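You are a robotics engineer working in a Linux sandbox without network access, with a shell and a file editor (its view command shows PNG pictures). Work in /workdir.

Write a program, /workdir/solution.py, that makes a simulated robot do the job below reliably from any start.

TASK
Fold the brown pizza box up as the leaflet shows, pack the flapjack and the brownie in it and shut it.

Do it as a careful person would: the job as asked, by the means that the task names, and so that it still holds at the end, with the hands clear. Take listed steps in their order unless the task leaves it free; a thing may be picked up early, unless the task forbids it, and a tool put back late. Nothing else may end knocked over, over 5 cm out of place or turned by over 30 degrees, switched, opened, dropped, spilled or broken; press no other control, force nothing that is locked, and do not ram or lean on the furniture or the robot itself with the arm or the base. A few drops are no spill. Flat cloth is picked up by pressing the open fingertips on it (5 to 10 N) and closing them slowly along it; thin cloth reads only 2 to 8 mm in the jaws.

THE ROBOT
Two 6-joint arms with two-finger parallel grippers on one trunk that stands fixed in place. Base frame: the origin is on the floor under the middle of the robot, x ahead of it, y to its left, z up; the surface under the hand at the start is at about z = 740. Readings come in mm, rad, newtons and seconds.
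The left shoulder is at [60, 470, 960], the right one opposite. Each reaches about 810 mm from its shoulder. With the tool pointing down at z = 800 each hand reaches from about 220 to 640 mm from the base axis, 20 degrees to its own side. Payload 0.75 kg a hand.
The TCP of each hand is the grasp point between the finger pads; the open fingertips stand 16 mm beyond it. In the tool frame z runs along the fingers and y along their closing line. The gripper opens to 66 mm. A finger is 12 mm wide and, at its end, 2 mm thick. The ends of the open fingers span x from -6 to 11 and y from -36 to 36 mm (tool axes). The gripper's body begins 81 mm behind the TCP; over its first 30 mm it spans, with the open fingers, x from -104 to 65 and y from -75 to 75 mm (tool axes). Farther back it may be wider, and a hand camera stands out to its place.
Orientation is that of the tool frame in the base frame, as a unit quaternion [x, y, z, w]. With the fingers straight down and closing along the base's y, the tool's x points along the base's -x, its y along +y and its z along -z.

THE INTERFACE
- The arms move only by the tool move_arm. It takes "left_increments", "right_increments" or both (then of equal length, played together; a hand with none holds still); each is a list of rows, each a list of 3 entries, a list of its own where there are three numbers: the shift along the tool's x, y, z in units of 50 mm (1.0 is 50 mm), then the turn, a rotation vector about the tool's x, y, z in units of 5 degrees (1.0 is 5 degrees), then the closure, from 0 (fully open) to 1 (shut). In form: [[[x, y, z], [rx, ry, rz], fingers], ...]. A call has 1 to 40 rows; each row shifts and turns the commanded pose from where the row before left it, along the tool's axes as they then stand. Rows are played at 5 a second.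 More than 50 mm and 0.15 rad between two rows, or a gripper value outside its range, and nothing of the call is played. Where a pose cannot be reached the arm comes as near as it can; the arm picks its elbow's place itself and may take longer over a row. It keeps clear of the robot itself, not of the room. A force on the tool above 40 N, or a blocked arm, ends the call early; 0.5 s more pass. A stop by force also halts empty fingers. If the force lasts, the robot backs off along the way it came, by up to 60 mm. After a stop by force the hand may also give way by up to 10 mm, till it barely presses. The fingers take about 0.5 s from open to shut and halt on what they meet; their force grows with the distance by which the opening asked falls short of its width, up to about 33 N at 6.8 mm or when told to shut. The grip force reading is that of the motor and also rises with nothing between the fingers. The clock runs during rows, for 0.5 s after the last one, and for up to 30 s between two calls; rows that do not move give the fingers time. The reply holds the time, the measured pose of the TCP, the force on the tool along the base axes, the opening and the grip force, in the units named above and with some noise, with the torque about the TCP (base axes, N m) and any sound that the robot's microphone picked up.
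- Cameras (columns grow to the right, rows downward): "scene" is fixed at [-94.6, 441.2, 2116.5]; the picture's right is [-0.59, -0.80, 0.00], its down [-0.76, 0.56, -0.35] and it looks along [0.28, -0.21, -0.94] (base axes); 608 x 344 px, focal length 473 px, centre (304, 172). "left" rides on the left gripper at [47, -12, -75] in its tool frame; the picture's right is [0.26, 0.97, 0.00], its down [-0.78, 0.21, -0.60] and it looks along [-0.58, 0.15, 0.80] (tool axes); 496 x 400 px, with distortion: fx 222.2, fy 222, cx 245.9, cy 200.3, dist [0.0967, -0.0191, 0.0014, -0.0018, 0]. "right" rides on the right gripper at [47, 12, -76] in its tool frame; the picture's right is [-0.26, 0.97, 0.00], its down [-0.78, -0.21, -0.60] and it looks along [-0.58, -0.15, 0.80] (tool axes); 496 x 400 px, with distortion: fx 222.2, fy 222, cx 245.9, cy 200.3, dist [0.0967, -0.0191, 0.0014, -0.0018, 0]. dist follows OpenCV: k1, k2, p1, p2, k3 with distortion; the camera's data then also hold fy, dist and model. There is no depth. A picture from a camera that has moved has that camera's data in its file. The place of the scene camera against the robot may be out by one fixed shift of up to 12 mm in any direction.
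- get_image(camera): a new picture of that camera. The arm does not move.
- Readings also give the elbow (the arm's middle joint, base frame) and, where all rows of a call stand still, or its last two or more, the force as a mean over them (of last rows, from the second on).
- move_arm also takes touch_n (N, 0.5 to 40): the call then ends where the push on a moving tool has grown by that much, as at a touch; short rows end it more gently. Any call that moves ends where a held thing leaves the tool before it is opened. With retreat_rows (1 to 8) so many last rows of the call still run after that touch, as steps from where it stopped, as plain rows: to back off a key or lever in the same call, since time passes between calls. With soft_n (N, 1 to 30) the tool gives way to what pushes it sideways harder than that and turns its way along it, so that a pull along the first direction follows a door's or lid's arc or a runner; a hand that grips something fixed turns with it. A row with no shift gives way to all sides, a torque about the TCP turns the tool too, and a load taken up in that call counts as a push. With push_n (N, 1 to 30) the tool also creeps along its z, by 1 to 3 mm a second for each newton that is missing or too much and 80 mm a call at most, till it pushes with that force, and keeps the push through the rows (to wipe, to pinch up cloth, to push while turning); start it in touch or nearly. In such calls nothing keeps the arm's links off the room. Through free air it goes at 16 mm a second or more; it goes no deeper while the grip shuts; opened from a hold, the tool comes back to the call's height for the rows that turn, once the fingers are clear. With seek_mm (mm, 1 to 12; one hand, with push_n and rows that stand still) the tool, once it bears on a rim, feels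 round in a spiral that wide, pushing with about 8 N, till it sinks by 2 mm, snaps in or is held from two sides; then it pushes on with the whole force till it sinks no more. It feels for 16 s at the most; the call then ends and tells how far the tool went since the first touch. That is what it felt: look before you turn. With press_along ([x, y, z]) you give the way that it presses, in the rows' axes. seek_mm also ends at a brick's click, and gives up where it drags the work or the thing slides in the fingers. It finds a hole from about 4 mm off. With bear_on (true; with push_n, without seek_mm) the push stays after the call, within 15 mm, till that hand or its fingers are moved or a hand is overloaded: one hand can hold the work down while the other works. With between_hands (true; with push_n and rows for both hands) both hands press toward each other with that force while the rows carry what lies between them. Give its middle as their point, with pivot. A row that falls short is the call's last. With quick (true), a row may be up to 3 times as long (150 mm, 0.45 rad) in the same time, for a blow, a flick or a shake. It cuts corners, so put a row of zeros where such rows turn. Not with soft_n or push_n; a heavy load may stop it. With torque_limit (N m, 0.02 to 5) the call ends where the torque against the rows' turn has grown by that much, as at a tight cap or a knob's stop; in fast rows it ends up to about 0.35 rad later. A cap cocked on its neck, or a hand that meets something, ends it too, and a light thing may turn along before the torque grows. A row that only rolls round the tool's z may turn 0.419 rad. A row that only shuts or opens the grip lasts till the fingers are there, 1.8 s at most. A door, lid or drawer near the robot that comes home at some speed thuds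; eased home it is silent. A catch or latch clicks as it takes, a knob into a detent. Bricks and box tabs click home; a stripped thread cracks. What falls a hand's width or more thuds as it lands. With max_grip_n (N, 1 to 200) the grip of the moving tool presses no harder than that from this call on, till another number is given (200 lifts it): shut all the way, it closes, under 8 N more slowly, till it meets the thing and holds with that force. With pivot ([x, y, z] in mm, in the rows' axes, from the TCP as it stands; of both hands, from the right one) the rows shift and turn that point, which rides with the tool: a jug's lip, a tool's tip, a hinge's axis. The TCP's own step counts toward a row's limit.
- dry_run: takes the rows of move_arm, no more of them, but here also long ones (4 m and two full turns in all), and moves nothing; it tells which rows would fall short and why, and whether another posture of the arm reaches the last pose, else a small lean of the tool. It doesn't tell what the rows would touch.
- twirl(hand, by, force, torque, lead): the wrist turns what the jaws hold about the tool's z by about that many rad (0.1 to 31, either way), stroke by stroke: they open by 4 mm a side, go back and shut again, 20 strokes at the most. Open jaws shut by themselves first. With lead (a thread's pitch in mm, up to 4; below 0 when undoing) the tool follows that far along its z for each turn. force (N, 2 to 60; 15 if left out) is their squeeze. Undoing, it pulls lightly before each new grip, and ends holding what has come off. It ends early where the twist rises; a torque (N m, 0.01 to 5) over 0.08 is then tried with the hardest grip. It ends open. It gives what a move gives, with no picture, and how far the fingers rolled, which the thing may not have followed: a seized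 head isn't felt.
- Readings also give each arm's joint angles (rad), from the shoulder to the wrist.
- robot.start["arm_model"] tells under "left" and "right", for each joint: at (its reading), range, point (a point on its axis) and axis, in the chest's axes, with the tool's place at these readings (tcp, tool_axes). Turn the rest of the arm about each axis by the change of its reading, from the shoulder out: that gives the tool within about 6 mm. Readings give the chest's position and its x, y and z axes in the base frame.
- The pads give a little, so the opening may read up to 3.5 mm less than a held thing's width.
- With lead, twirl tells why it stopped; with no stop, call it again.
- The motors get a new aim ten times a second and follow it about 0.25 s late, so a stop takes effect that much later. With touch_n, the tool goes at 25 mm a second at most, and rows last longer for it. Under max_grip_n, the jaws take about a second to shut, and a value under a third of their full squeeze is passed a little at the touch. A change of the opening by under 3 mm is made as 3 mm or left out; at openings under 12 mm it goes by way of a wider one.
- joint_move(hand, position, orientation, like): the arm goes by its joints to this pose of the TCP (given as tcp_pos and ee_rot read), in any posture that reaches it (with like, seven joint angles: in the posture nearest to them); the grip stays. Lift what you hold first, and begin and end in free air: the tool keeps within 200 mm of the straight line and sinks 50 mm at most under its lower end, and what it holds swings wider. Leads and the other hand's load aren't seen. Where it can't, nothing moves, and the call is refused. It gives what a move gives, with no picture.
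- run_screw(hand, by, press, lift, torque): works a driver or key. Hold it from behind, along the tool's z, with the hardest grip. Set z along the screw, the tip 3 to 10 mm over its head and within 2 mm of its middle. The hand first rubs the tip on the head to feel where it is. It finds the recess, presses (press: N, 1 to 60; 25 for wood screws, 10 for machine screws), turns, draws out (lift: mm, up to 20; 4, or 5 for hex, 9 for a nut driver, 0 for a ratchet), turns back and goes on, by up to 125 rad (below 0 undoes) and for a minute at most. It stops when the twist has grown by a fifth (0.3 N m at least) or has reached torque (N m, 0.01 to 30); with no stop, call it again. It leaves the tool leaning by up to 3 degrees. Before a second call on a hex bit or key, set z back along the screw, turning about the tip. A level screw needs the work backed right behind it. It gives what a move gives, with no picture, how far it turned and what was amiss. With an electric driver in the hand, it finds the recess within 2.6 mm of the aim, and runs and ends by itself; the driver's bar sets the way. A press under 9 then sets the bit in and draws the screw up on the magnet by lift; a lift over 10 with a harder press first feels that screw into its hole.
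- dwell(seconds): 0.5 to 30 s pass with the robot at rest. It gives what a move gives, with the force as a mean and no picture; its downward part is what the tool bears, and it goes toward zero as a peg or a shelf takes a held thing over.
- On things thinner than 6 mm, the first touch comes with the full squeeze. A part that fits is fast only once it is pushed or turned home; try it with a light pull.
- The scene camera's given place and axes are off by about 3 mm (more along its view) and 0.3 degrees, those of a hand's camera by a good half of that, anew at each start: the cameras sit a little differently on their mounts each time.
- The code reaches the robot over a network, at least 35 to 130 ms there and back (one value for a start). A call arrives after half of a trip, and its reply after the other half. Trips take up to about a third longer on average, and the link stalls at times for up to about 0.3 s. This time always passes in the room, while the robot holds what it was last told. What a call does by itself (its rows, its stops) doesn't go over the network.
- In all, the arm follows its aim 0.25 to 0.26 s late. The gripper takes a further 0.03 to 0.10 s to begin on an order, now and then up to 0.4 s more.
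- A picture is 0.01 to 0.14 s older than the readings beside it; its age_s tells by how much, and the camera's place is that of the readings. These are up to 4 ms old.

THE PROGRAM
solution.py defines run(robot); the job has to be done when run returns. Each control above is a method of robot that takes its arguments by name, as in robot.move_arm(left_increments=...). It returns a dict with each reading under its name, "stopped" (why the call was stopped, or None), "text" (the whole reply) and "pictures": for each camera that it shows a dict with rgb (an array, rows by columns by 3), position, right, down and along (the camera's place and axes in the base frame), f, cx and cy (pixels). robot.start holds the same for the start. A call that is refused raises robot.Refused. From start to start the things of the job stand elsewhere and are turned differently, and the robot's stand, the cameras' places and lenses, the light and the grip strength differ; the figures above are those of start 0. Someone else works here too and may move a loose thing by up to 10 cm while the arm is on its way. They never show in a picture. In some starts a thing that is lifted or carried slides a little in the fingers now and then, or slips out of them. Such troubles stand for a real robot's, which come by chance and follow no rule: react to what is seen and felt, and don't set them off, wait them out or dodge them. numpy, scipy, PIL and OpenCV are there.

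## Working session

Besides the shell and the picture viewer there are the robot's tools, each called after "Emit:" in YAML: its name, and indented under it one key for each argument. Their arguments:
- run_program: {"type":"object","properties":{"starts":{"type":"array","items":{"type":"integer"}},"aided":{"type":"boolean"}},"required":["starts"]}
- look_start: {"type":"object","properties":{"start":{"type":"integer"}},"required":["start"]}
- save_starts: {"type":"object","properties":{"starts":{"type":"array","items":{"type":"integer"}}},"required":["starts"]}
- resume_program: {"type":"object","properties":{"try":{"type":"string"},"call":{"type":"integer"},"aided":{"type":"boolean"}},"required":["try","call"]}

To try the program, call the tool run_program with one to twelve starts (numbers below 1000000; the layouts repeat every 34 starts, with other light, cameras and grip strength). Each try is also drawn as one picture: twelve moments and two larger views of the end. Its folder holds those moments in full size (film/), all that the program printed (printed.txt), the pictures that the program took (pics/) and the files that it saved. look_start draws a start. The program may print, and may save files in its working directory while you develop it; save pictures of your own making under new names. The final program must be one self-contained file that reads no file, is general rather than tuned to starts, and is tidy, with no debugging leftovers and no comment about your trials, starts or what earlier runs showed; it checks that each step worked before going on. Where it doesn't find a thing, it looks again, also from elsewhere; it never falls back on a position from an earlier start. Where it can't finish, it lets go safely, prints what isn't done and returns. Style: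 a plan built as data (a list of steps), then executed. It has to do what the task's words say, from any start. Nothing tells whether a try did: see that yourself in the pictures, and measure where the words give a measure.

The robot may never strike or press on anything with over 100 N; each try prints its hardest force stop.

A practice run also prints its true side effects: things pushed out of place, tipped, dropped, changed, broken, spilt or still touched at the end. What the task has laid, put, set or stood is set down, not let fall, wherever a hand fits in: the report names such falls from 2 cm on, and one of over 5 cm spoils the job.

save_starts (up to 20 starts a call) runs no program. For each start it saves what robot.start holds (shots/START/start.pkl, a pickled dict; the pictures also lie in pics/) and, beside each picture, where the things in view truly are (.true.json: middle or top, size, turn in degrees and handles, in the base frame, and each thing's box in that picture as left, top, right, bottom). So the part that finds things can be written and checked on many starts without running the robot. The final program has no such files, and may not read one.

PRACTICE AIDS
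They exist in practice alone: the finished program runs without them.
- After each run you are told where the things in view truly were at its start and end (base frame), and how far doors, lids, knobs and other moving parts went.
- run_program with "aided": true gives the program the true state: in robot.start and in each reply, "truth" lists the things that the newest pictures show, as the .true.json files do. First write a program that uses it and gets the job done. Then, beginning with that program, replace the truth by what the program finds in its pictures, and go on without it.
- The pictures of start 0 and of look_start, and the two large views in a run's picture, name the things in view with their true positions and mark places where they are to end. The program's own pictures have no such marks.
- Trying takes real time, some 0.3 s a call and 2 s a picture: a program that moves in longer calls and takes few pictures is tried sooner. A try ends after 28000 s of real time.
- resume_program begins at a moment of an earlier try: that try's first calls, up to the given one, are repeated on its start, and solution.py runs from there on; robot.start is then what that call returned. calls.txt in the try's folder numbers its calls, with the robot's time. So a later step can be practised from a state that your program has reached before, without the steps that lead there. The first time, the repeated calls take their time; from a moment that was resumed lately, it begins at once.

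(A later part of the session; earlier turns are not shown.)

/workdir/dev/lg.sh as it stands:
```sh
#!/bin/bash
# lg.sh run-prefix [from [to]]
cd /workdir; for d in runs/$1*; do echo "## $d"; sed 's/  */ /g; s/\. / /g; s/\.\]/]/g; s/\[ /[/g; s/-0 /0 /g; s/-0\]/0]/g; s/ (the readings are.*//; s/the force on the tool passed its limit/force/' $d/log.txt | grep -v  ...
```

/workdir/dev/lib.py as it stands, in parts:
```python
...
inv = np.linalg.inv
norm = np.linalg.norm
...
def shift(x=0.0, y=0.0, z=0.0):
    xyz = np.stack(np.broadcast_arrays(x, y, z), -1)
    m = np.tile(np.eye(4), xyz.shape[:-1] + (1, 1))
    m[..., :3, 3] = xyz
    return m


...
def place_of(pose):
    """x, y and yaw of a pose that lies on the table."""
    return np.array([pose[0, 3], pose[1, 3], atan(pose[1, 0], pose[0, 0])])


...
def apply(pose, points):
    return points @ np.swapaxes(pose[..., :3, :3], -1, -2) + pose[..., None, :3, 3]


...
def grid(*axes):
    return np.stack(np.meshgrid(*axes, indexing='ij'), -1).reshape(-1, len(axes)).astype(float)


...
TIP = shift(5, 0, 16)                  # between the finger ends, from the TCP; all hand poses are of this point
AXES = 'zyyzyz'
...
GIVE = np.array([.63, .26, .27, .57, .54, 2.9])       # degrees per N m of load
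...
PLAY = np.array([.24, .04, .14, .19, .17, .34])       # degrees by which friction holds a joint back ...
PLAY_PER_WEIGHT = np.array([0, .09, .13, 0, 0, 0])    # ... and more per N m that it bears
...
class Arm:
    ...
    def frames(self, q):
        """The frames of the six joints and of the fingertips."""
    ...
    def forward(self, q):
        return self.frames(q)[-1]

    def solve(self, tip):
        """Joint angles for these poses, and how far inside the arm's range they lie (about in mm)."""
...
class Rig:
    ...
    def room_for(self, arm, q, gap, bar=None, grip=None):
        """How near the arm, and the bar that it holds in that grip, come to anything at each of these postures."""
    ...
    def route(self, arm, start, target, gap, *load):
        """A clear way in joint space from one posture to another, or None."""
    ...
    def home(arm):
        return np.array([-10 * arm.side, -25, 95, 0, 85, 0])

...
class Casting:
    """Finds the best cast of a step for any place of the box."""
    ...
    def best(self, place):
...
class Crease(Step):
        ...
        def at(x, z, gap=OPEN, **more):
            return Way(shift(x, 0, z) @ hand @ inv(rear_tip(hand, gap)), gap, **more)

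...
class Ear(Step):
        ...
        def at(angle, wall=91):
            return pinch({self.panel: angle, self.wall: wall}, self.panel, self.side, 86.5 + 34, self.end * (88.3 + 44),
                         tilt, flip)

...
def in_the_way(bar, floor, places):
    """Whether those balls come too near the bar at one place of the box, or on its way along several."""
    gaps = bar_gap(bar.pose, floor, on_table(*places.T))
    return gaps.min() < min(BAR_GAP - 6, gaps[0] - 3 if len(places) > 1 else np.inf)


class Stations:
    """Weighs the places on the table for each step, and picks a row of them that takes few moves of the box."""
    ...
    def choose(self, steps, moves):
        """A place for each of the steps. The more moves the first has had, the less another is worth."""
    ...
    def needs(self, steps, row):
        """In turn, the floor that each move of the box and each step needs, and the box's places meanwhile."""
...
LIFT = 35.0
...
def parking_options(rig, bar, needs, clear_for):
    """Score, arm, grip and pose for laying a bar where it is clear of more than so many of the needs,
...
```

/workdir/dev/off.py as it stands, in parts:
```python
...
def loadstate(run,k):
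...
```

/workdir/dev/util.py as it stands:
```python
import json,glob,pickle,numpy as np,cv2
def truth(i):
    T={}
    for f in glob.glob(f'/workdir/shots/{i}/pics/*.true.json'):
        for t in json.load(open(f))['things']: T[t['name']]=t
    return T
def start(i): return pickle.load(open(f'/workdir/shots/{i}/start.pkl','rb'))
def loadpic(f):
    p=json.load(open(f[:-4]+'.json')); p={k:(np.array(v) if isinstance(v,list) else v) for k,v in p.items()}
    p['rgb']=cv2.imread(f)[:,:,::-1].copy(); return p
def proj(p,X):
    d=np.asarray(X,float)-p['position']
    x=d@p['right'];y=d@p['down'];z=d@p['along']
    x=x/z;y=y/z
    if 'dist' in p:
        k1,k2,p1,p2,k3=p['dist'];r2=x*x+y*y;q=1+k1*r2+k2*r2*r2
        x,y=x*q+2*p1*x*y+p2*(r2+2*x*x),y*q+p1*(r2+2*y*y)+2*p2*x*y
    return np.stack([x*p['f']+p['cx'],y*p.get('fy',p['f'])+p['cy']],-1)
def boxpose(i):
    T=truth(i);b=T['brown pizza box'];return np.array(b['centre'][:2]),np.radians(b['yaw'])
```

Emit:
resume_program:
  try: "055_start12"
  call: 294
  aided: true

```text
start 12: the program ran to its end; ended at 1058 s after 113 calls; force stops 2, the hardest at 43 N; side effects: bake box lid is still touched; bake box flap is still touched; picture: runs/057_start12/film.png
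truly, at the start (base frame, mm): brown pizza box middle [330.0, 9.0, 741.0], turned 0.0 degrees; flapjack middle [257.0, -355.0, 748.0], turned -143.0 degrees; brown pizza box inside top [330.0, 11.0, 743.0], turned 0.0 degrees; brownie middle [443.0, -264.0, 748.0], turned -76.0 degrees; brown pizza box back wall middle [329.0, 129.0, 741.0], turned to -0.0 degrees (shut 90.0, open 0.0); brown pizza box right side middle [445.0, 10.0, 741.0], turned to -0.0 degrees (shut 90.0, open 0.0); brown pizza box right back ear middle [444.0, 127.0, 741.0], turned to 0.0 degrees (shut 90.0, open 0.0); brown pizza box left side middle [214.0, 9.0, 741.0], turned to 0.0 degrees (shut 90.0, open 0.0); brown pizza box left back ear middle [214.0, 126.0, 741.0], turned to 0.0 degrees (shut 90.0, open 0.0); brown pizza box front wall middle [330.0, -111.0, 741.0], turned to -0.0 degrees (shut 90.0, open 0.0); brown pizza box lid middle [329.0, 244.0, 741.0], turned to 0.0 degrees (shut 90.0, open 0.0); brown pizza box right front ear middle [445.0, -108.0, 741.0], turned to -0.0 degrees (shut 90.0, open 0.0); brown pizza box wall top middle [330.0, -143.0, 741.0], turned to -0.0 degrees (shut 90.0, open 0.0); brown pizza box right lid wing middle [433.0, 248.0, 741.0], turned to 0.0 degrees (shut 90.0, open 0.0); brown pizza box left front ear middle [215.0, -109.0, 741.0], turned to -0.0 degrees (shut 90.0, open 0.0); brown pizza box left lid wing middle [224.0, 248.0, 741.0], turned to 0.0 degrees (shut 90.0, open 0.0)
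truly, at the end (base frame, mm): brown pizza box middle [327.0, -112.0, 748.0], turned -7.0 degrees; flapjack middle [257.0, -355.0, 748.0], turned -143.0 degrees; brown pizza box inside top [327.0, -110.0, 749.0], turned -7.0 degrees; brownie middle [630.0, -337.0, 748.0], turned -61.0 degrees; brown pizza box lid middle [357.0, 122.0, 758.0], turned to -0.9 degrees (shut 90.0, open 0.0); brown pizza box lid flap middle [371.0, 231.0, 761.0], turned to -2.3 degrees (shut 90.0, open 0.0); brown pizza box right lid wing middle [436.0, 114.0, 779.0], turned to 98.3 degrees (shut 90.0, open 0.0); brown pizza box left lid wing middle [254.0, 138.0, 760.0], turned to 1.0 degrees (shut 90.0, open 0.0); brown pizza box back wall middle [342.0, 8.0, 753.0], turned to 0.2 degrees (shut 90.0, open 0.0); brown pizza box left back ear middle [282.0, -17.0, 781.0], turned to 87.6 degrees (shut 90.0, open 0.0); brown pizza box right back ear middle [395.0, -32.0, 779.0], turned to 88.1 degrees (shut 90.0, open 0.0); brown pizza box left side middle [242.0, -102.0, 778.0], turned to 89.9 degrees (shut 90.0, open 0.0); brown pizza box right side middle [413.0, -124.0, 774.0], turned to 90.2 degrees (shut 90.0, open 0.0); leaflet middle [662.0, 91.0, 873.0], turned -91.0 degrees; brown pizza box inner wall middle [317.0, -197.0, 774.0], turned to 98.8 degrees (shut 90.0, open 0.0); brown pizza box left front ear middle [260.0, -193.0, 773.0], turned to 89.6 degrees (shut 90.0, open 0.0)
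truly, parts that move: brown pizza box back wall turns from 90 (shut) to 0 (open) degrees: -0 at the start, -0.1 to 0.7 on the way, 0.2 at the end; brown pizza box right side turns from 90 (shut) to 0 (open) degrees: -0 at the start, -0 to 90.2 on the way, 90.2 at the end; brown pizza box right back ear turns from 90 (shut) to 0 (open) degrees: 0 at the start, 0 to 88.4 on the way, 88.1 at the end; brown pizza box left side turns from 90 (shut) to 0 (open) degrees: 0 at the start, 0 to 91.1 on the way, 89.9 at the end; brown pizza box left back ear turns from 90 (shut) to 0 (open) degrees: 0 at the start, 0 to 87.9 on the way, 87.6 at the end; brown pizza box front wall turns from 90 (shut) to 0 (open) degrees: -0 at the start, -0 to 90.5 on the way, 89.6 at the end; brown pizza box lid turns from 90 (shut) to 0 (open) degrees: 0 at the start, -0.9 to 0.2 on the way, -0.9 at the end; brown pizza box right front ear turns from 90 (shut) to 0 (open) degrees: -0 at the start, -0 to 92.1 on the way, 89.6 at the end
```

```bash
cd /workdir && dev/lg.sh 057 | grep -v "^ " | cut -c1-140;  dev/lg.sh 055 | awk '/== 12/{p=1} p' | sed -n '8,14p' | cut -c1-140; dev/lg.sh 054_start32 1 14;  dev/lg.sh 054_start24 | awk '/== 2/{p=1} p' | sed -n '2,14p' | cut -c1-140
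```

```text
## runs/057_start12
[294 872s] == 9 fold up the left wing
[305 890s] 15 0 left F[-3 1 39] z3.7 3.8 3.7 3.7 4.0 lid [741.0, 742.0]
[315 905s] STOPPED stopped in row 5 (left hand): force at 40 N
[315 905s] > stops so far: 1, the hardest at 40 N
[316 907s] 15 90 left stopped in row 5 (left hand): the force on the tool passed i lid [741.0, 742.0]
[318 913s] sync left [-6 5 -5 -1 0 1]
[328 927s] 33 0 left F[0 1 34] z5.0 5.1 5.0 4.9 5.0 lid [741.0, 742.0]
[340 948s] 33 180 left F[3 -2 32] z6.7 6.8 6.7 6.7 6.9 lid [741.0, 742.0]
[352 968s] 33 90 left F[-4 3 35] z3.4 3.5 3.1 2.9 3.3 lid [741.0, 742.0]
[364 987s] 33 270 left F[2 1 32] z3.4 3.5 3.3 3.0 3.3 lid [741.0, 742.0]
[376 1006s] 50 0 left F[1 -1 32] z6.3 6.3 6.1 6.4 6.4 lid [741.0, 742.0]
[381 1020s] STOPPED stopped in row 11 (left hand): force at 43 N
[381 1020s] > stops so far: 2, the hardest at 43 N
[381 1020s] TROUBLE in play: stopped in row 11 (left hand): force at 43 N
[382 1022s] 50 180 left stopped in row 11 (left hand): the force on the tool passed lid [741.0, 742.0]
[394 1041s] 42 90 left F[0 0 34] z3.7 3.8 3.4 3.4 3.7 lid [741.0, 742.0]
[406 1058s] 50 90 left F[-1 4 32] z3.7 3.8 3.5 3.5 3.7 lid [758.0, 761.0]
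FAILED Traceback (most recent call last):
<run_path>.Done

[407 1058s] end FL=-2 x=327 y=-112 tilt=3
[396 1114s] cast right spare 11 at [303 -89 1]
[398 1118s] r confirm [249 -364 38] fx=252 fy=-376
[400 1121s] STOPPED stopped in row 5 (right hand): force at 41 N
[400 1121s] > stops so far: 1, the hardest at 41 N
[400 1121s] TROUBLE in take_bar: stopped in row 5 (right hand): force at 41 N
[405 1133s] inspect err [-5 -3 0] rb:93/89 FW:93/90 WT:61/80 | 
[405 1133s] slide [303 -88 1] -> [300 -90 1]
## runs/054_start32
[33 101s] survey err [-1 -2 0] [array([498., 28., 6]), array([358., -37., 43])] x=263 y=238 yaw=41 fx=357 fy=-34 fz=748 fyaw=-137 bx=496 by=30 bz=748 byaw=-174
[33 101s] == 0 fold up the right wall
[34 134s] sync left [-1 -8 8 1 0 0]
[35 134s] l confirm [494 27 6] 
[39 142s] took w46.4 f3.2 bz=784
[41 157s] STOPPED stopped in row 12 (left hand): force at 40 N
[41 157s] > stops so far: 1, the hardest at 40 N
[41 157s] TROUBLE in park: stopped in row 12 (left hand): force at 40 N
[42 160s] > heard: thud
[46 171s] inspect err [-2 -2 0] | bx=397 by=782 bz=748 byaw=45 btilt=0
[48 180s] TROUBLE in confirm: a thing is not where it was 
[52 189s] inspect err [-2 -2 0] | 
[54 199s] TROUBLE in confirm: a thing is not where it was 
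[58 208s] inspect err [-2 -2 0] | 
[127 362s] slide [421 91 -22] -> [380 -60 18]
[129 367s] l confirm err [2 4 0] rb:-26/-41 
[130 370s] l take lag[-1 1 -1] F[2 -2 -3] w2 x=418
[133 377s] l leave lag[-1 -1 5] F[0 1 -1] w30 x=380 y=-65 yaw=18
[133 377s] slid to [380 -60 18] 
[137 388s] inspect err [1 2 0] rb:-26/-41 | 
[137 388s] cast right spare 24 at [381 -63 18]
[139 394s] TROUBLE in confirm: a thing is not where it was 
[143 405s] inspect err [1 2 0] rb:-26/-41 | 
[143 405s] cast right spare 24 at [381 -63 17]
[145 412s] TROUBLE in confirm: a thing is not where it was 
[149 422s] inspect err [1 1 0] rb:-26/-41 | 
[149 422s] cast right spare 24 at [381 -63 18]
```

```bash
cd /workdir && sed -n 40,41p runs/054_start32/calls.txt; cat > /tmp/a.py <<'E'
from off import *
def amp(arm,q):
    fr=arm.frames(q);at=np.array([f[:3,3] for f in fr]);axes=np.array([f[:3,'xyz'.index(a)] for f,a in zip(fr,AXES)])
    tcp=(fr[-1]@inv(TIP))[:3,3]
    J=np.c_[np.cross(axes,(tcp-at[:6])/1000),axes]   # tau = J @ wrench
    def torque(point, force, joints): return (np.cross(point - at[:6], force) * axes).sum(1) * (np.arange(6) < joints) / 1000
    weight = (torque((at[1] + at[2]) / 2, [0, 0, -7.8], 2) + torque((at[2] + at[3]) / 2, [0, 0, -7.8], 4)+ torque(apply(fr[6], np.array([[-5, 0, -136]]))[0], [0, 0, -8.8], 6))
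    fric=(PLAY+PLAY_PER_WEIGHT*abs(weight))/GIVE
    M=inv(J)[:3]*fric
    S=grid(*[(-1,1)]*6)
    return norm(S@M.T,axis=1).max(),fric
rig,plan=loadstate('054_start32',0)
st=Stations(rig);needs=st.needs(plan,st.choose(plan,0));bar=rig.room.bars[0]
clashes = [k for k, need in enumerate(needs) if in_the_way(bar, *need)]
options = sorted(parking_options(rig, bar, needs, clashes[0]), key=lambda option: -option[0])
for _, arm, grip, target in options[:8]:
    start, end = (arm.solve(shift(z=LIFT) @ pose @ grip)[0] for pose in (bar.pose, target))
    path=rig.route(arm, start, end, 0, bar, grip)
    if path is not None: break
print(len(path),place_of(target))
for k in list(range(0,len(path),4))+list(range(48,53)):
    if k<len(path): q=path[k];print(k,q,arm.forward(q)[:3,3],round(amp(arm,q)[0]),rig.room_for(arm,q[None],0,bar,grip))
print(amp(arm,q)[1])
rig,plan=loadstate('055_start12',12)
c=Casting(rig,plan[0],rig.room.box.angles).best(np.array([303,-89,1.]));arm=c.arm
for w in c.roles[0].elsewhere['pick']:
    q=arm.solve(w.pose)[0];print(q,amp(arm,q)[0],(inv(plan[0].bar.pose)@w.pose)[:3].ravel(),rig.room_for(arm,q[None],66,plan[0].bar,np.eye(4)@shift(z=500)))
path=rig.route(arm,rig.home(arm),arm.solve(c.roles[0].elsewhere['pick'][0].pose)[0],66)
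for q in path[-8:]: print(q,arm.forward(q)[:3,3],rig.room_for(arm,q[None],66))
E
./py /tmp/a.py
```

```text
40 154.0 s move_arm
41 156.8 s move_arm
44 [200. 800. -90.]
0 [-39.6  55.   51.7 -13.4  58.8  41.5] [512.5  45.8 794.7] 41 [47.9]
4 [-33.6  46.7  56.4  -4.1  59.4  11.4] [563.8 122.6 851.7] 37 [103.9]
8 [-27.6  38.3  61.    5.3  60.1 -18.7] [600.2 207.7 910.4] 33 [72.3]
12 [-21.6  29.9  65.7  14.6  60.7 -48.8] [619.8 298.4 970.3] 30 [52.1]
16 [-15.5  21.5  70.4  23.9  61.3 -78.9] [ 621.2  391.4 1031. ] 28 [5.1]
20 [  -9.5   13.2   75.1   33.2   62.  -109. ] [ 603.1  482.8 1092.1] 25 [-6.9]
24 [  -0.9    7.4   79.3   37.3   65.3 -130.1] [ 560.5  580.  1117.8] 23 [-27.2]
28 [  15.6    9.2   82.3   25.9   76.7 -124.2] [ 473.5  679.  1048.5] 22 [-22.6]
32 [  29.1    9.    92.1   35.7   71.  -119.4] [ 388.1  786.3 1011.6] 19 [-46.]
36 [  41.6    8.1  104.    52.6   59.6 -114.9] [292.7 870.9 985.8] 17 [-39.2]
40 [  50.7   18.2  108.1   34.4   57.5 -127.1] [236.8 842.  856.5] 16 [-17.8]
[0.4 2.3 2.  0.3 0.3 0.1]
[ 12.2   5.4 143.2  26.4  43.7  43.3] 10.498765617872657 [-0.   1.  -0.  -0.   0.9  0.   0.3  0.   0.3  0.  -0.9 55.7] [29.8]
[ 12.2  16.7 143.7  33.9  33.5  33.8] 10.838528756684697 [-0.   1.  -0.  -0.   0.9  0.   0.3  0.   0.3  0.  -0.9  5.7] [5.3]
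[ 10.8 -13.9 112.5   9.6  70.   15.7] [ 371.  -376.6 1012.9] [140.7]
[ 11.  -11.2 116.9  12.   66.2  19.7] [ 364.6 -368.9  976.1] [142.8]
[ 11.2  -8.4 121.3  14.4  62.5  23.6] [ 354.3 -362.6  940.6] [126.9]
[ 11.4  -5.6 125.7  16.8  58.7  27.5] [ 340.3 -358.1  906.8] [108.2]
[ 11.6  -2.9 130.   19.2  55.   31.5] [ 322.9 -355.3  875.1] [96.]
[ 11.8  -0.1 134.4  21.6  51.2  35.4] [ 302.3 -354.3  845.8] [74.4]
[ 12.    2.7 138.8  24.   47.5  39.3] [ 278.9 -355.1  819.3] [54.1]
[ 12.2   5.4 143.2  26.4  43.7  43.3] [ 252.9 -357.9  795.7] [29.8]
```

```bash
cd /workdir; ls; wc -l src/*
```

```text
dev
log.txt
pics
py
runs
shots
solution.py
src
start0
  115 src/a_geometry.py
  198 src/b_arm.py
  135 src/c_box.py
  305 src/d_vision.py
  209 src/e_rig.py
  182 src/f_roles.py
  418 src/g_steps.py
  137 src/h_plan.py
  117 src/i_look.py
   63 src/j_move.py
  181 src/k_bars.py
   72 src/l_run.py
 2132 total
```

```bash
cd /workdir; cat src/a_geometry.py src/b_arm.py src/c_box.py
```

```text
"""Fold the pizza box as its leaflet shows, pack the two bars in it and shut it.

Lengths are in mm, angles in degrees, forces in N. Poses are 4 x 4 matrices.
"""
import itertools
import re
from contextlib import suppress
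from dataclasses import dataclass, field, replace

import cv2
import numpy as np
from scipy import ndimage, optimize
from scipy.sparse import coo_matrix
from scipy.sparse.csgraph import dijkstra
from scipy.spatial import cKDTree
from scipy.spatial.distance import cdist
from scipy.spatial.transform import Rotation

TABLE = 740.0                          # height of the table top
PLATE_FRONT, PLATE_TOP = 175.0, 850.0  # the robot's mounting plate, with the room that it keeps round it


class Trouble(Exception):
    """A step did not work."""


# ---------------------------------------------------------------- geometry

inv = np.linalg.inv
norm = np.linalg.norm


def sin(degrees):
    return np.sin(np.radians(degrees))


def cos(degrees):
    return np.cos(np.radians(degrees))


def atan(y, x):
    return np.degrees(np.arctan2(y, x))


def acos(x):
    return np.degrees(np.arccos(np.clip(x, -1, 1)))


def wrap(degrees, period=360):
    return (degrees + period / 2) % period - period / 2


def unit(v):
    return v / (norm(v, axis=-1, keepdims=True) + 1e-12)


def shift(x=0.0, y=0.0, z=0.0):
    xyz = np.stack(np.broadcast_arrays(x, y, z), -1)
    m = np.tile(np.eye(4), xyz.shape[:-1] + (1, 1))
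    m[..., :3, 3] = xyz
    return m


def turn(axis, degrees):
    i, j = {'x': (1, 2), 'y': (2, 0), 'z': (0, 1)}[axis]
    m = np.tile(np.eye(4), np.shape(degrees) + (1, 1))
    m[..., i, i] = m[..., j, j] = cos(degrees)
    m[..., j, i] = sin(degrees)
    m[..., i, j] = -m[..., j, i]
    return m


def frame(position, axes):
    m = shift(*position)
    m[:3, :3] = axes
    return m


def on_table(x, y, yaw):
    return shift(x, y, TABLE) @ turn('z', yaw)


def place_of(pose):
    """x, y and yaw of a pose that lies on the table."""
    return np.array([pose[0, 3], pose[1, 3], atan(pose[1, 0], pose[0, 0])])


def from_vector(v):
    """The pose given by a shift and a rotation vector."""
    return frame(v[:3], Rotation.from_rotvec(v[3:], degrees=True).as_matrix())


def to_vector(pose):
    return np.r_[pose[:3, 3], Rotation.from_matrix(pose[:3, :3]).as_rotvec(degrees=True)]


def apply(pose, points):
    return points @ np.swapaxes(pose[..., :3, :3], -1, -2) + pose[..., None, :3, 3]


def between(a, b, mm, degrees):
    """Poses from just after a up to b, no farther apart than given."""
    v = to_vector(inv(a) @ b)
    count = int(np.ceil(max(norm(v[:3]) / mm, norm(v[3:]) / degrees, 1e-3)))
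    return [a @ from_vector(v * k / count) for k in range(1, count + 1)]


def grid(*axes):
    return np.stack(np.meshgrid(*axes, indexing='ij'), -1).reshape(-1, len(axes)).astype(float)


def pointing(azimuth, tilt, roll=0.0):
    """Fingers lean toward the azimuth, away from straight down; at roll 0 the jaws close across that way."""
    return turn('z', azimuth) @ turn('y', 180 - tilt) @ turn('z', roll)


# ---------------------------------------------------------------- the arms

OPEN = 66.0
FULL_GRIP = 200
TIP = shift(5, 0, 16)                  # between the finger ends, from the TCP; all hand poses are of this point
AXES = 'zyyzyz'
LIMITS = np.array([[-120, -95, 15, -168, 27, -168], [120, 68, 168, 168, 119, 168]])  # the wrist stays bent one way
REACH = 601.0                          # shoulder to wrist
STIFFNESS = 1.3                        # N for each mm that the fingers are off their aim, roughly
SAG = np.array([0, -.15, -.17, -.34, -.17, 0])        # degrees per N m of the arm's own weight
GIVE = np.array([.63, .26, .27, .57, .54, 2.9])       # degrees per N m of load
MOST_GIVE = 5.2                                       # with more, the arm counts as blocked
PLAY = np.array([.24, .04, .14, .19, .17, .34])       # degrees by which friction holds a joint back ...
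PLAY_PER_WEIGHT = np.array([0, .09, .13, 0, 0, 0])    # ... and more per N m that it bears

# The hand as balls (x, y, z, radius). The fingers' y counts from their pads.
FINGER_BALLS = np.array([[0, 1, -6, 6], [-2, 3, -22, 10], [-5, 6, -45, 16], [-8, 10, -72, 22]], float)
BODY_BALLS = np.array([[x, y, -115, 27] for x in (-21, 3) for y in (-55, -19, 19, 55)]
                      + [[42, y, -107, 24] for y in (-10, 10)]
                      + [[-62, 0, -142, 36], [-98, 0, -142, 36]]
                      + [[-8, 0, z, 38] for z in (-160, -195, -228)], float)
FOREARM_BALLS = np.array([[0, 0, z, 36] for z in range(0, 290, 40)], float)
UPPER_ARM_BALLS = 5


def hand_balls(gap):
    finger = FINGER_BALLS + [0, gap / 2, 0, 0]
    return np.vstack([finger, finger * [1, -1, 1, 1], BODY_BALLS])


UPPER_HAND = hand_balls(0)[:, 2] < -30
ARM = slice(len(UPPER_HAND), None)     # the balls of forearm and upper arm


def placed(pose, balls):
    centres = apply(pose, balls[..., :3])
    return np.concatenate([centres, np.broadcast_to(balls[..., 3:], centres.shape[:-1] + (1,))], -1)


def apart(a, b):
    """The gap between each of the balls a and the nearest of the balls b."""
    flat = a.reshape(-1, 4)
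    gaps = [(cdist(some[:, :3], b[:, :3]) - b[:, 3]).min(1) for some in np.array_split(flat, len(flat) // 2000 + 1)]
    return (np.concatenate(gaps) - flat[:, 3]).reshape(a.shape[:-1])


@dataclass
class Way:
    """A waypoint of one hand."""
    pose: np.ndarray
    gap: float = OPEN
    load: tuple = (0, 0, 0)            # the force that the fingers are to exert there
    pace: float = 20                   # mm a row
    rest: int = 0                      # rows to stand still there

    def within(self, pose):
        return replace(self, pose=pose @ self.pose, load=pose[:3, :3] @ self.load)


class Arm:
    """Kinematics and compliance of one arm. Joint angles are true ones, and alike for both sides."""

    def __init__(self, name, start):
        self.name = name
        self.side = 1 if name == 'left' else -1
        model = start['arm_model'][name]
        point = np.array(model['point'])
        self.shoulder = point[1] + np.round(start['chest position'])
        upper = point[3] - point[1]
        self.upper, self.fore = norm(upper), norm(point[5] - point[3])
        self.bend = atan(norm(upper[:2]), upper[2]) - np.degrees(model['at'][1])
        self.hand = shift(z=norm(model['tcp'] - point[5])) @ TIP
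        self.offset = np.zeros(6)      # true minus read joint angles
        self.seat = np.eye(4)          # takes the arm from where it should be mounted to where it is
        self.lean = np.zeros(6)        # the way that each joint last turned
        self.load = np.zeros(3)
        self.read(start)
        self.gap = OPEN if self.width > OPEN - 3 else self.width
        self.mount = inv(self.read_tip) @ camera_pose(start['pictures'][name])   # as the robot takes it to be
        self.camera = self.mount       # as it is found to be
        self.sync()

    def frames(self, q):
        """The frames of the six joints and of the fingertips."""
        links = [shift(), shift(self.upper * sin(self.bend), 0, self.upper * cos(self.bend)),
                 shift(z=self.fore), shift(), shift(), self.hand]
        frames = [self.seat @ shift(*self.shoulder)]
        for j, link in enumerate(links):
            joint = frames.pop() @ turn(AXES[j], q[..., j])
            frames += [joint, joint @ link]
        return frames

    def forward(self, q):
        return self.frames(q)[-1]

    def solve(self, tip):
        """Joint angles for these poses, and how far inside the arm's range they lie (about in mm)."""
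        wrist = inv(self.seat) @ tip @ inv(self.hand)
        w = wrist[..., :3, 3] - self.shoulder
        out, far = norm(w[..., :2], axis=-1), norm(w, axis=-1)
        azimuth, rise = atan(w[..., 1], w[..., 0]), atan(w[..., 2], out)
        excess = self.upper ** 2 - self.fore ** 2
        lift = 90 - self.bend - rise - acos((far ** 2 + excess) / (2 * self.upper * far))
        pitch = 90 - rise + acos((far ** 2 - excess) / (2 * self.fore * far))
        m = turn('y', -pitch) @ turn('z', -azimuth) @ wrist
        q = np.stack([azimuth, lift, pitch - lift, atan(m[..., 1, 2], m[..., 0, 2]),
                      acos(m[..., 2, 2]), atan(m[..., 2, 1], -m[..., 2, 0])], -1)
        return q, np.minimum(self.slack(q), np.minimum(REACH - far, out - 170))

    @staticmethod
    def slack(q):
        housing = np.maximum(88 - q[..., 4], 125 - np.abs(q[..., 5]))   # it meets the forearm
        return 2 * np.minimum(np.minimum(q - LIMITS[0], LIMITS[1] - q).min(-1), housing)

    def balls(self, q, gap):
        """The hand, then forearm and upper arm, as balls."""
        frames = self.frames(q)
        upper = np.array([[0, 0, z, 45] for z in np.linspace(0, self.upper, UPPER_ARM_BALLS)])
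        return np.concatenate([placed(frames[-1], hand_balls(gap)), placed(frames[2], FOREARM_BALLS),
                               placed(frames[1], upper)], -2)

    def read(self, reply):
        axes = Rotation.from_quat(reply[self.name + '_ee_rot']).as_matrix()
        self.read_tip = frame(reply[self.name + '_tcp_pos'], axes) @ TIP
        self.q = self.solve(self.seat @ self.read_tip)[0] + self.offset
        self.tip = self.forward(self.q)
        self.width, self.force = reply[self.name + '_grip_width'], np.array(reply[self.name + '_wrist_force'])

    def sync(self):
        """Take the place that the unloaded arm has got to as the one that it was sent to."""
        self.goal, self.load = self.q, np.zeros(3)
        self.sent = self.command(self.goal)

    def command(self, q):
        """The TCP pose to ask for, so that the soft joints come to rest at q under the present load."""
        frames = self.frames(q)
        at = np.array([f[:3, 3] for f in frames])
        axes = np.array([f[:3, 'xyz'.index(a)] for f, a in zip(frames, AXES)])

        def torque(point, force, joints):
            return (np.cross(point - at[:6], force) * axes).sum(1) * (np.arange(6) < joints) / 1000

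        weight = (torque((at[1] + at[2]) / 2, [0, 0, -7.8], 2) + torque((at[2] + at[3]) / 2, [0, 0, -7.8], 4)
                  + torque(apply(frames[6], np.array([[-5, 0, -136]]))[0], [0, 0, -8.8], 6))
        give = GIVE * torque(at[6], self.load, 6)
        give /= max(1, abs(give).max() / MOST_GIVE)
        ahead = SAG * weight + give + self.lean * (PLAY + PLAY_PER_WEIGHT * abs(weight))
        return inv(self.seat) @ self.forward(q - self.offset + ahead) @ inv(TIP)

    def aim(self, q):
        """The TCP pose and the opening to ask for, with q as the next goal."""
        self.lean = np.clip(self.lean + (q - self.goal) / .11, -1, 1)
        self.goal = q
        return self.command(q), self.gap

    def aims(self, ways):
        """The aims that lead through the waypoints on straight lines."""
        aims = []
        for way in ways:
            poses = between(self.forward(self.goal), way.pose, way.pace, 6)
            loads = np.linspace(self.load, way.load, len(poses) + 1)[1:]
            self.gap = way.gap
            for pose, self.load in zip(poses, loads):
                q, slack = self.solve(pose)
                if slack < -10 or abs(q - self.goal).max() > 40:
                    raise Trouble(f'the {self.name} hand cannot reach')
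                aims.append(self.aim(q))
            aims += aims[-1:] * way.rest
        return aims

    def brace(self, load, count):
        """So many aims by which the hand stays where it is and comes to exert that force."""
        aims = []
        for self.load in np.linspace(self.load, load, count + 1)[1:]:
            aims.append(self.aim(self.goal))
        return aims

    def rows(self, pose, gap, count):
        """So many rows for move_arm that lead from the last aim to this one."""
        whole, rows = to_vector(inv(self.sent) @ pose), []
        for k in range(count):
            step = to_vector(inv(from_vector(whole * k / count)) @ from_vector(whole * (k + 1) / count))
            rows.append([(step[:3] / 50).tolist(), (step[3:] / 5).tolist(), float(1 - gap / OPEN)])
        self.sent = pose
        return rows

    def swing(self, a, b):
        """Joint angles on the straight way in joint space from just after a up to b."""
        tips = self.forward(np.linspace(a, b, 9))[:, :3, 3]
        count = max(norm(np.diff(tips, axis=0), axis=1).max() * 8 / 44, norm(b - a) / 8.5, 1)
        return np.linspace(a, b, int(np.ceil(count)) + 1)[1:]


def camera_pose(picture):
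    return frame(picture['position'], Rotation.from_matrix(
        np.array([picture['right'], picture['down'], picture['along']]).T).as_matrix())


# ---------------------------------------------------------------- the things
# Box frame: origin under the middle of the base, x to the right side wall, y toward the lid.

CARD = 3.0


@dataclass
class Panel:
    outline: np.ndarray                # on the flat blank
    parent: str = ''
    hinge: tuple = (0, 0, 0)           # a point of the crease, and the way from the panel across it

    @property
    def crease(self):
        """A frame on the table under the crease, its x pointing away from the panel."""
        return shift(*self.hinge[:2]) @ turn('z', self.hinge[2])


def both_sides(half):
    return np.array(half + [(-x, y) for x, y in reversed(half)], float)


def blank_panels():
    panels = {
        'base': Panel(both_sides([(86.5, -91.5), (86.5, 91.5)])),
        'front wall': Panel(both_sides([(88, -148.5), (88, -91.5)]), 'base', (0, -91.5, 90)),
        'wall top': Panel(both_sides([(84.2, -155.4), (84.2, -148.5)]), 'front wall', (0, -148.5, 90)),
        'inner wall': Panel(both_sides([(34, -211.5), (35, -214.5), (63, -214.5), (64, -211.5), (81.4, -211.5),
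                                        (84.2, -155.4)]), 'wall top', (0, -155.4, 90)),
        'back wall': Panel(both_sides([(88, 91.5), (88, 148.5)]), 'base', (0, 91.5, -90)),
        'lid': Panel(both_sides([(83.5, 148.5), (83.5, 322)]), 'back wall', (0, 148.5, -90)),
        'flap': Panel(both_sides([(78.3, 322), (66.4, 372)]), 'lid', (0, 322, -90)),
    }
    wall = np.array([(86.5, -88.3), (144.2, -88.3), (144.2, 88.3), (86.5, 88.3)])
    ear = np.array([(89, 88.3), (142.4, 88.3), (142.4, 126.5), (132.5, 148.2), (89, 148.2)])
    wing = np.array([(82, 154), (92, 156.7), (104, 164.3), (115.5, 178.5), (124, 192.5), (132, 209.5), (132, 296.5),
                     (82, 316.3)])
    for side, u in (('right', 1), ('left', -1)):
        panels[f'{side} wall'] = Panel(wall * [u, 1], 'base', (86.5 * u, 0, 90 + 90 * u))
        panels[f'{side} wing'] = Panel(wing * [u, 1], 'lid', (82 * u, 250, 90 + 90 * u))
        for end, v in (('back', 1), ('front', -1)):
            panels[f'{side} {end} ear'] = Panel(ear * [u, v], f'{side} wall', (86.5 * u, 88.3 * v, -90 * v))
    return panels


def rim(outline, spacing, inset=0.0):
    """Points along an outline, and the way outward at each."""
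    ahead = np.roll(outline, -1, 0)
    sense = np.sign((outline[:, 0] * ahead[:, 1] - outline[:, 1] * ahead[:, 0]).sum())
    points, normals = [], []
    for a, b in zip(outline, ahead):
        length, along = norm(b - a), unit(b - a)
        if length > 3 * inset:
            for s in np.linspace(inset, length - inset, int((length - 2 * inset) / spacing + 1.5)):
                points.append(a + along * s)
                normals.append(sense * np.array([along[1], -along[0]]))
    return np.array(points), np.array(normals)


def with_column(points, value):
    return np.c_[points, np.broadcast_to(value, len(points))]


class Shape:
    """Flat panels joined by creases. Its state is x, y, yaw and one angle for each panel."""

    def __init__(self, panels, thickness):
        self.panels, self.thickness, self.names = panels, thickness, list(panels)
        self.pivots = [p.crease @ shift(z=thickness / 2) for p in panels.values()]
        rims = [rim(p.outline, 5, 3) for p in panels.values()]
        self.rim, self.normal = np.vstack([r[0] for r in rims]), np.vstack([r[1] for r in rims])
        self.owner = np.concatenate([np.full(len(r[0]), k) for k, r in enumerate(rims)])
        self.border = [rim(p.outline, 20)[0] for p in panels.values()]

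    def parts(self, state):
        """For each panel, the pose that takes it from the flat blank to its place."""
        poses = {'': on_table(state[..., 0], state[..., 1], state[..., 2])}
        for k, ((name, panel), pivot) in enumerate(zip(self.panels.items(), self.pivots)):
            poses[name] = poses[panel.parent] @ pivot @ turn('y', state[..., 3 + k]) @ inv(pivot)
        return np.stack([poses[name] for name in self.names], -3)

    def state(self, angles, place=(0, 0, 0)):
        return np.r_[place, [angles.get(name, 0.0) for name in self.names]]

    def balls(self, state, without=()):
        points = []
        for name, pose, border in zip(self.names, self.parts(state), self.border):
            middle = border.mean(0)
            for scale in (1, .65, .3) if np.ptp(border, axis=0).min() > 100 else (1,):
                if name not in without:
                    points.append(apply(pose, with_column(middle + scale * (border - middle), self.thickness / 2)))
        return with_column(np.vstack(points), self.thickness / 2)


BOX = Shape(blank_panels(), CARD)
BAR = Shape({'bar': Panel(both_sides([(26, -62.5), (26, 62.5)]))}, 16.0)
BAR_BALLS = BAR.balls(BAR.state({})) - [0, 0, TABLE, 0]


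class Thing:
    """What is believed about one thing: its state and the covariance of that."""

    def __init__(self, shape, place):
        self.shape, self.state = shape, shape.state({}, place)
        self.cov = np.eye(len(self.state)) * 1e-6
        self.parking = 6.0             # what it costs to lay it aside, where a move of the box costs about 3
        self.handed_on = False         # it has been laid down for the other arm to take

    @property
    def pose(self):
        return on_table(*self.state[:3])

    @property
    def angles(self):
        return dict(zip(self.shape.names, self.state[3:]))

    def expect(self, index, value, spread):
        self.state[index] = value
        self.cov[index], self.cov[:, index] = 0, 0
        self.cov[index, index] = np.square(spread)

    def expect_place(self, place, mm, degrees):
        self.expect([0, 1, 2], place, [mm, mm, degrees])

    def expect_angles(self, angles, spread):
        for name, angle in angles.items():
            self.expect(3 + self.shape.names.index(name), angle, spread)

    def loosen(self, mm, degrees):
        self.expect_place(self.state[:3], mm, degrees)

    def balls(self):
        return self.shape.balls(self.state)
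```

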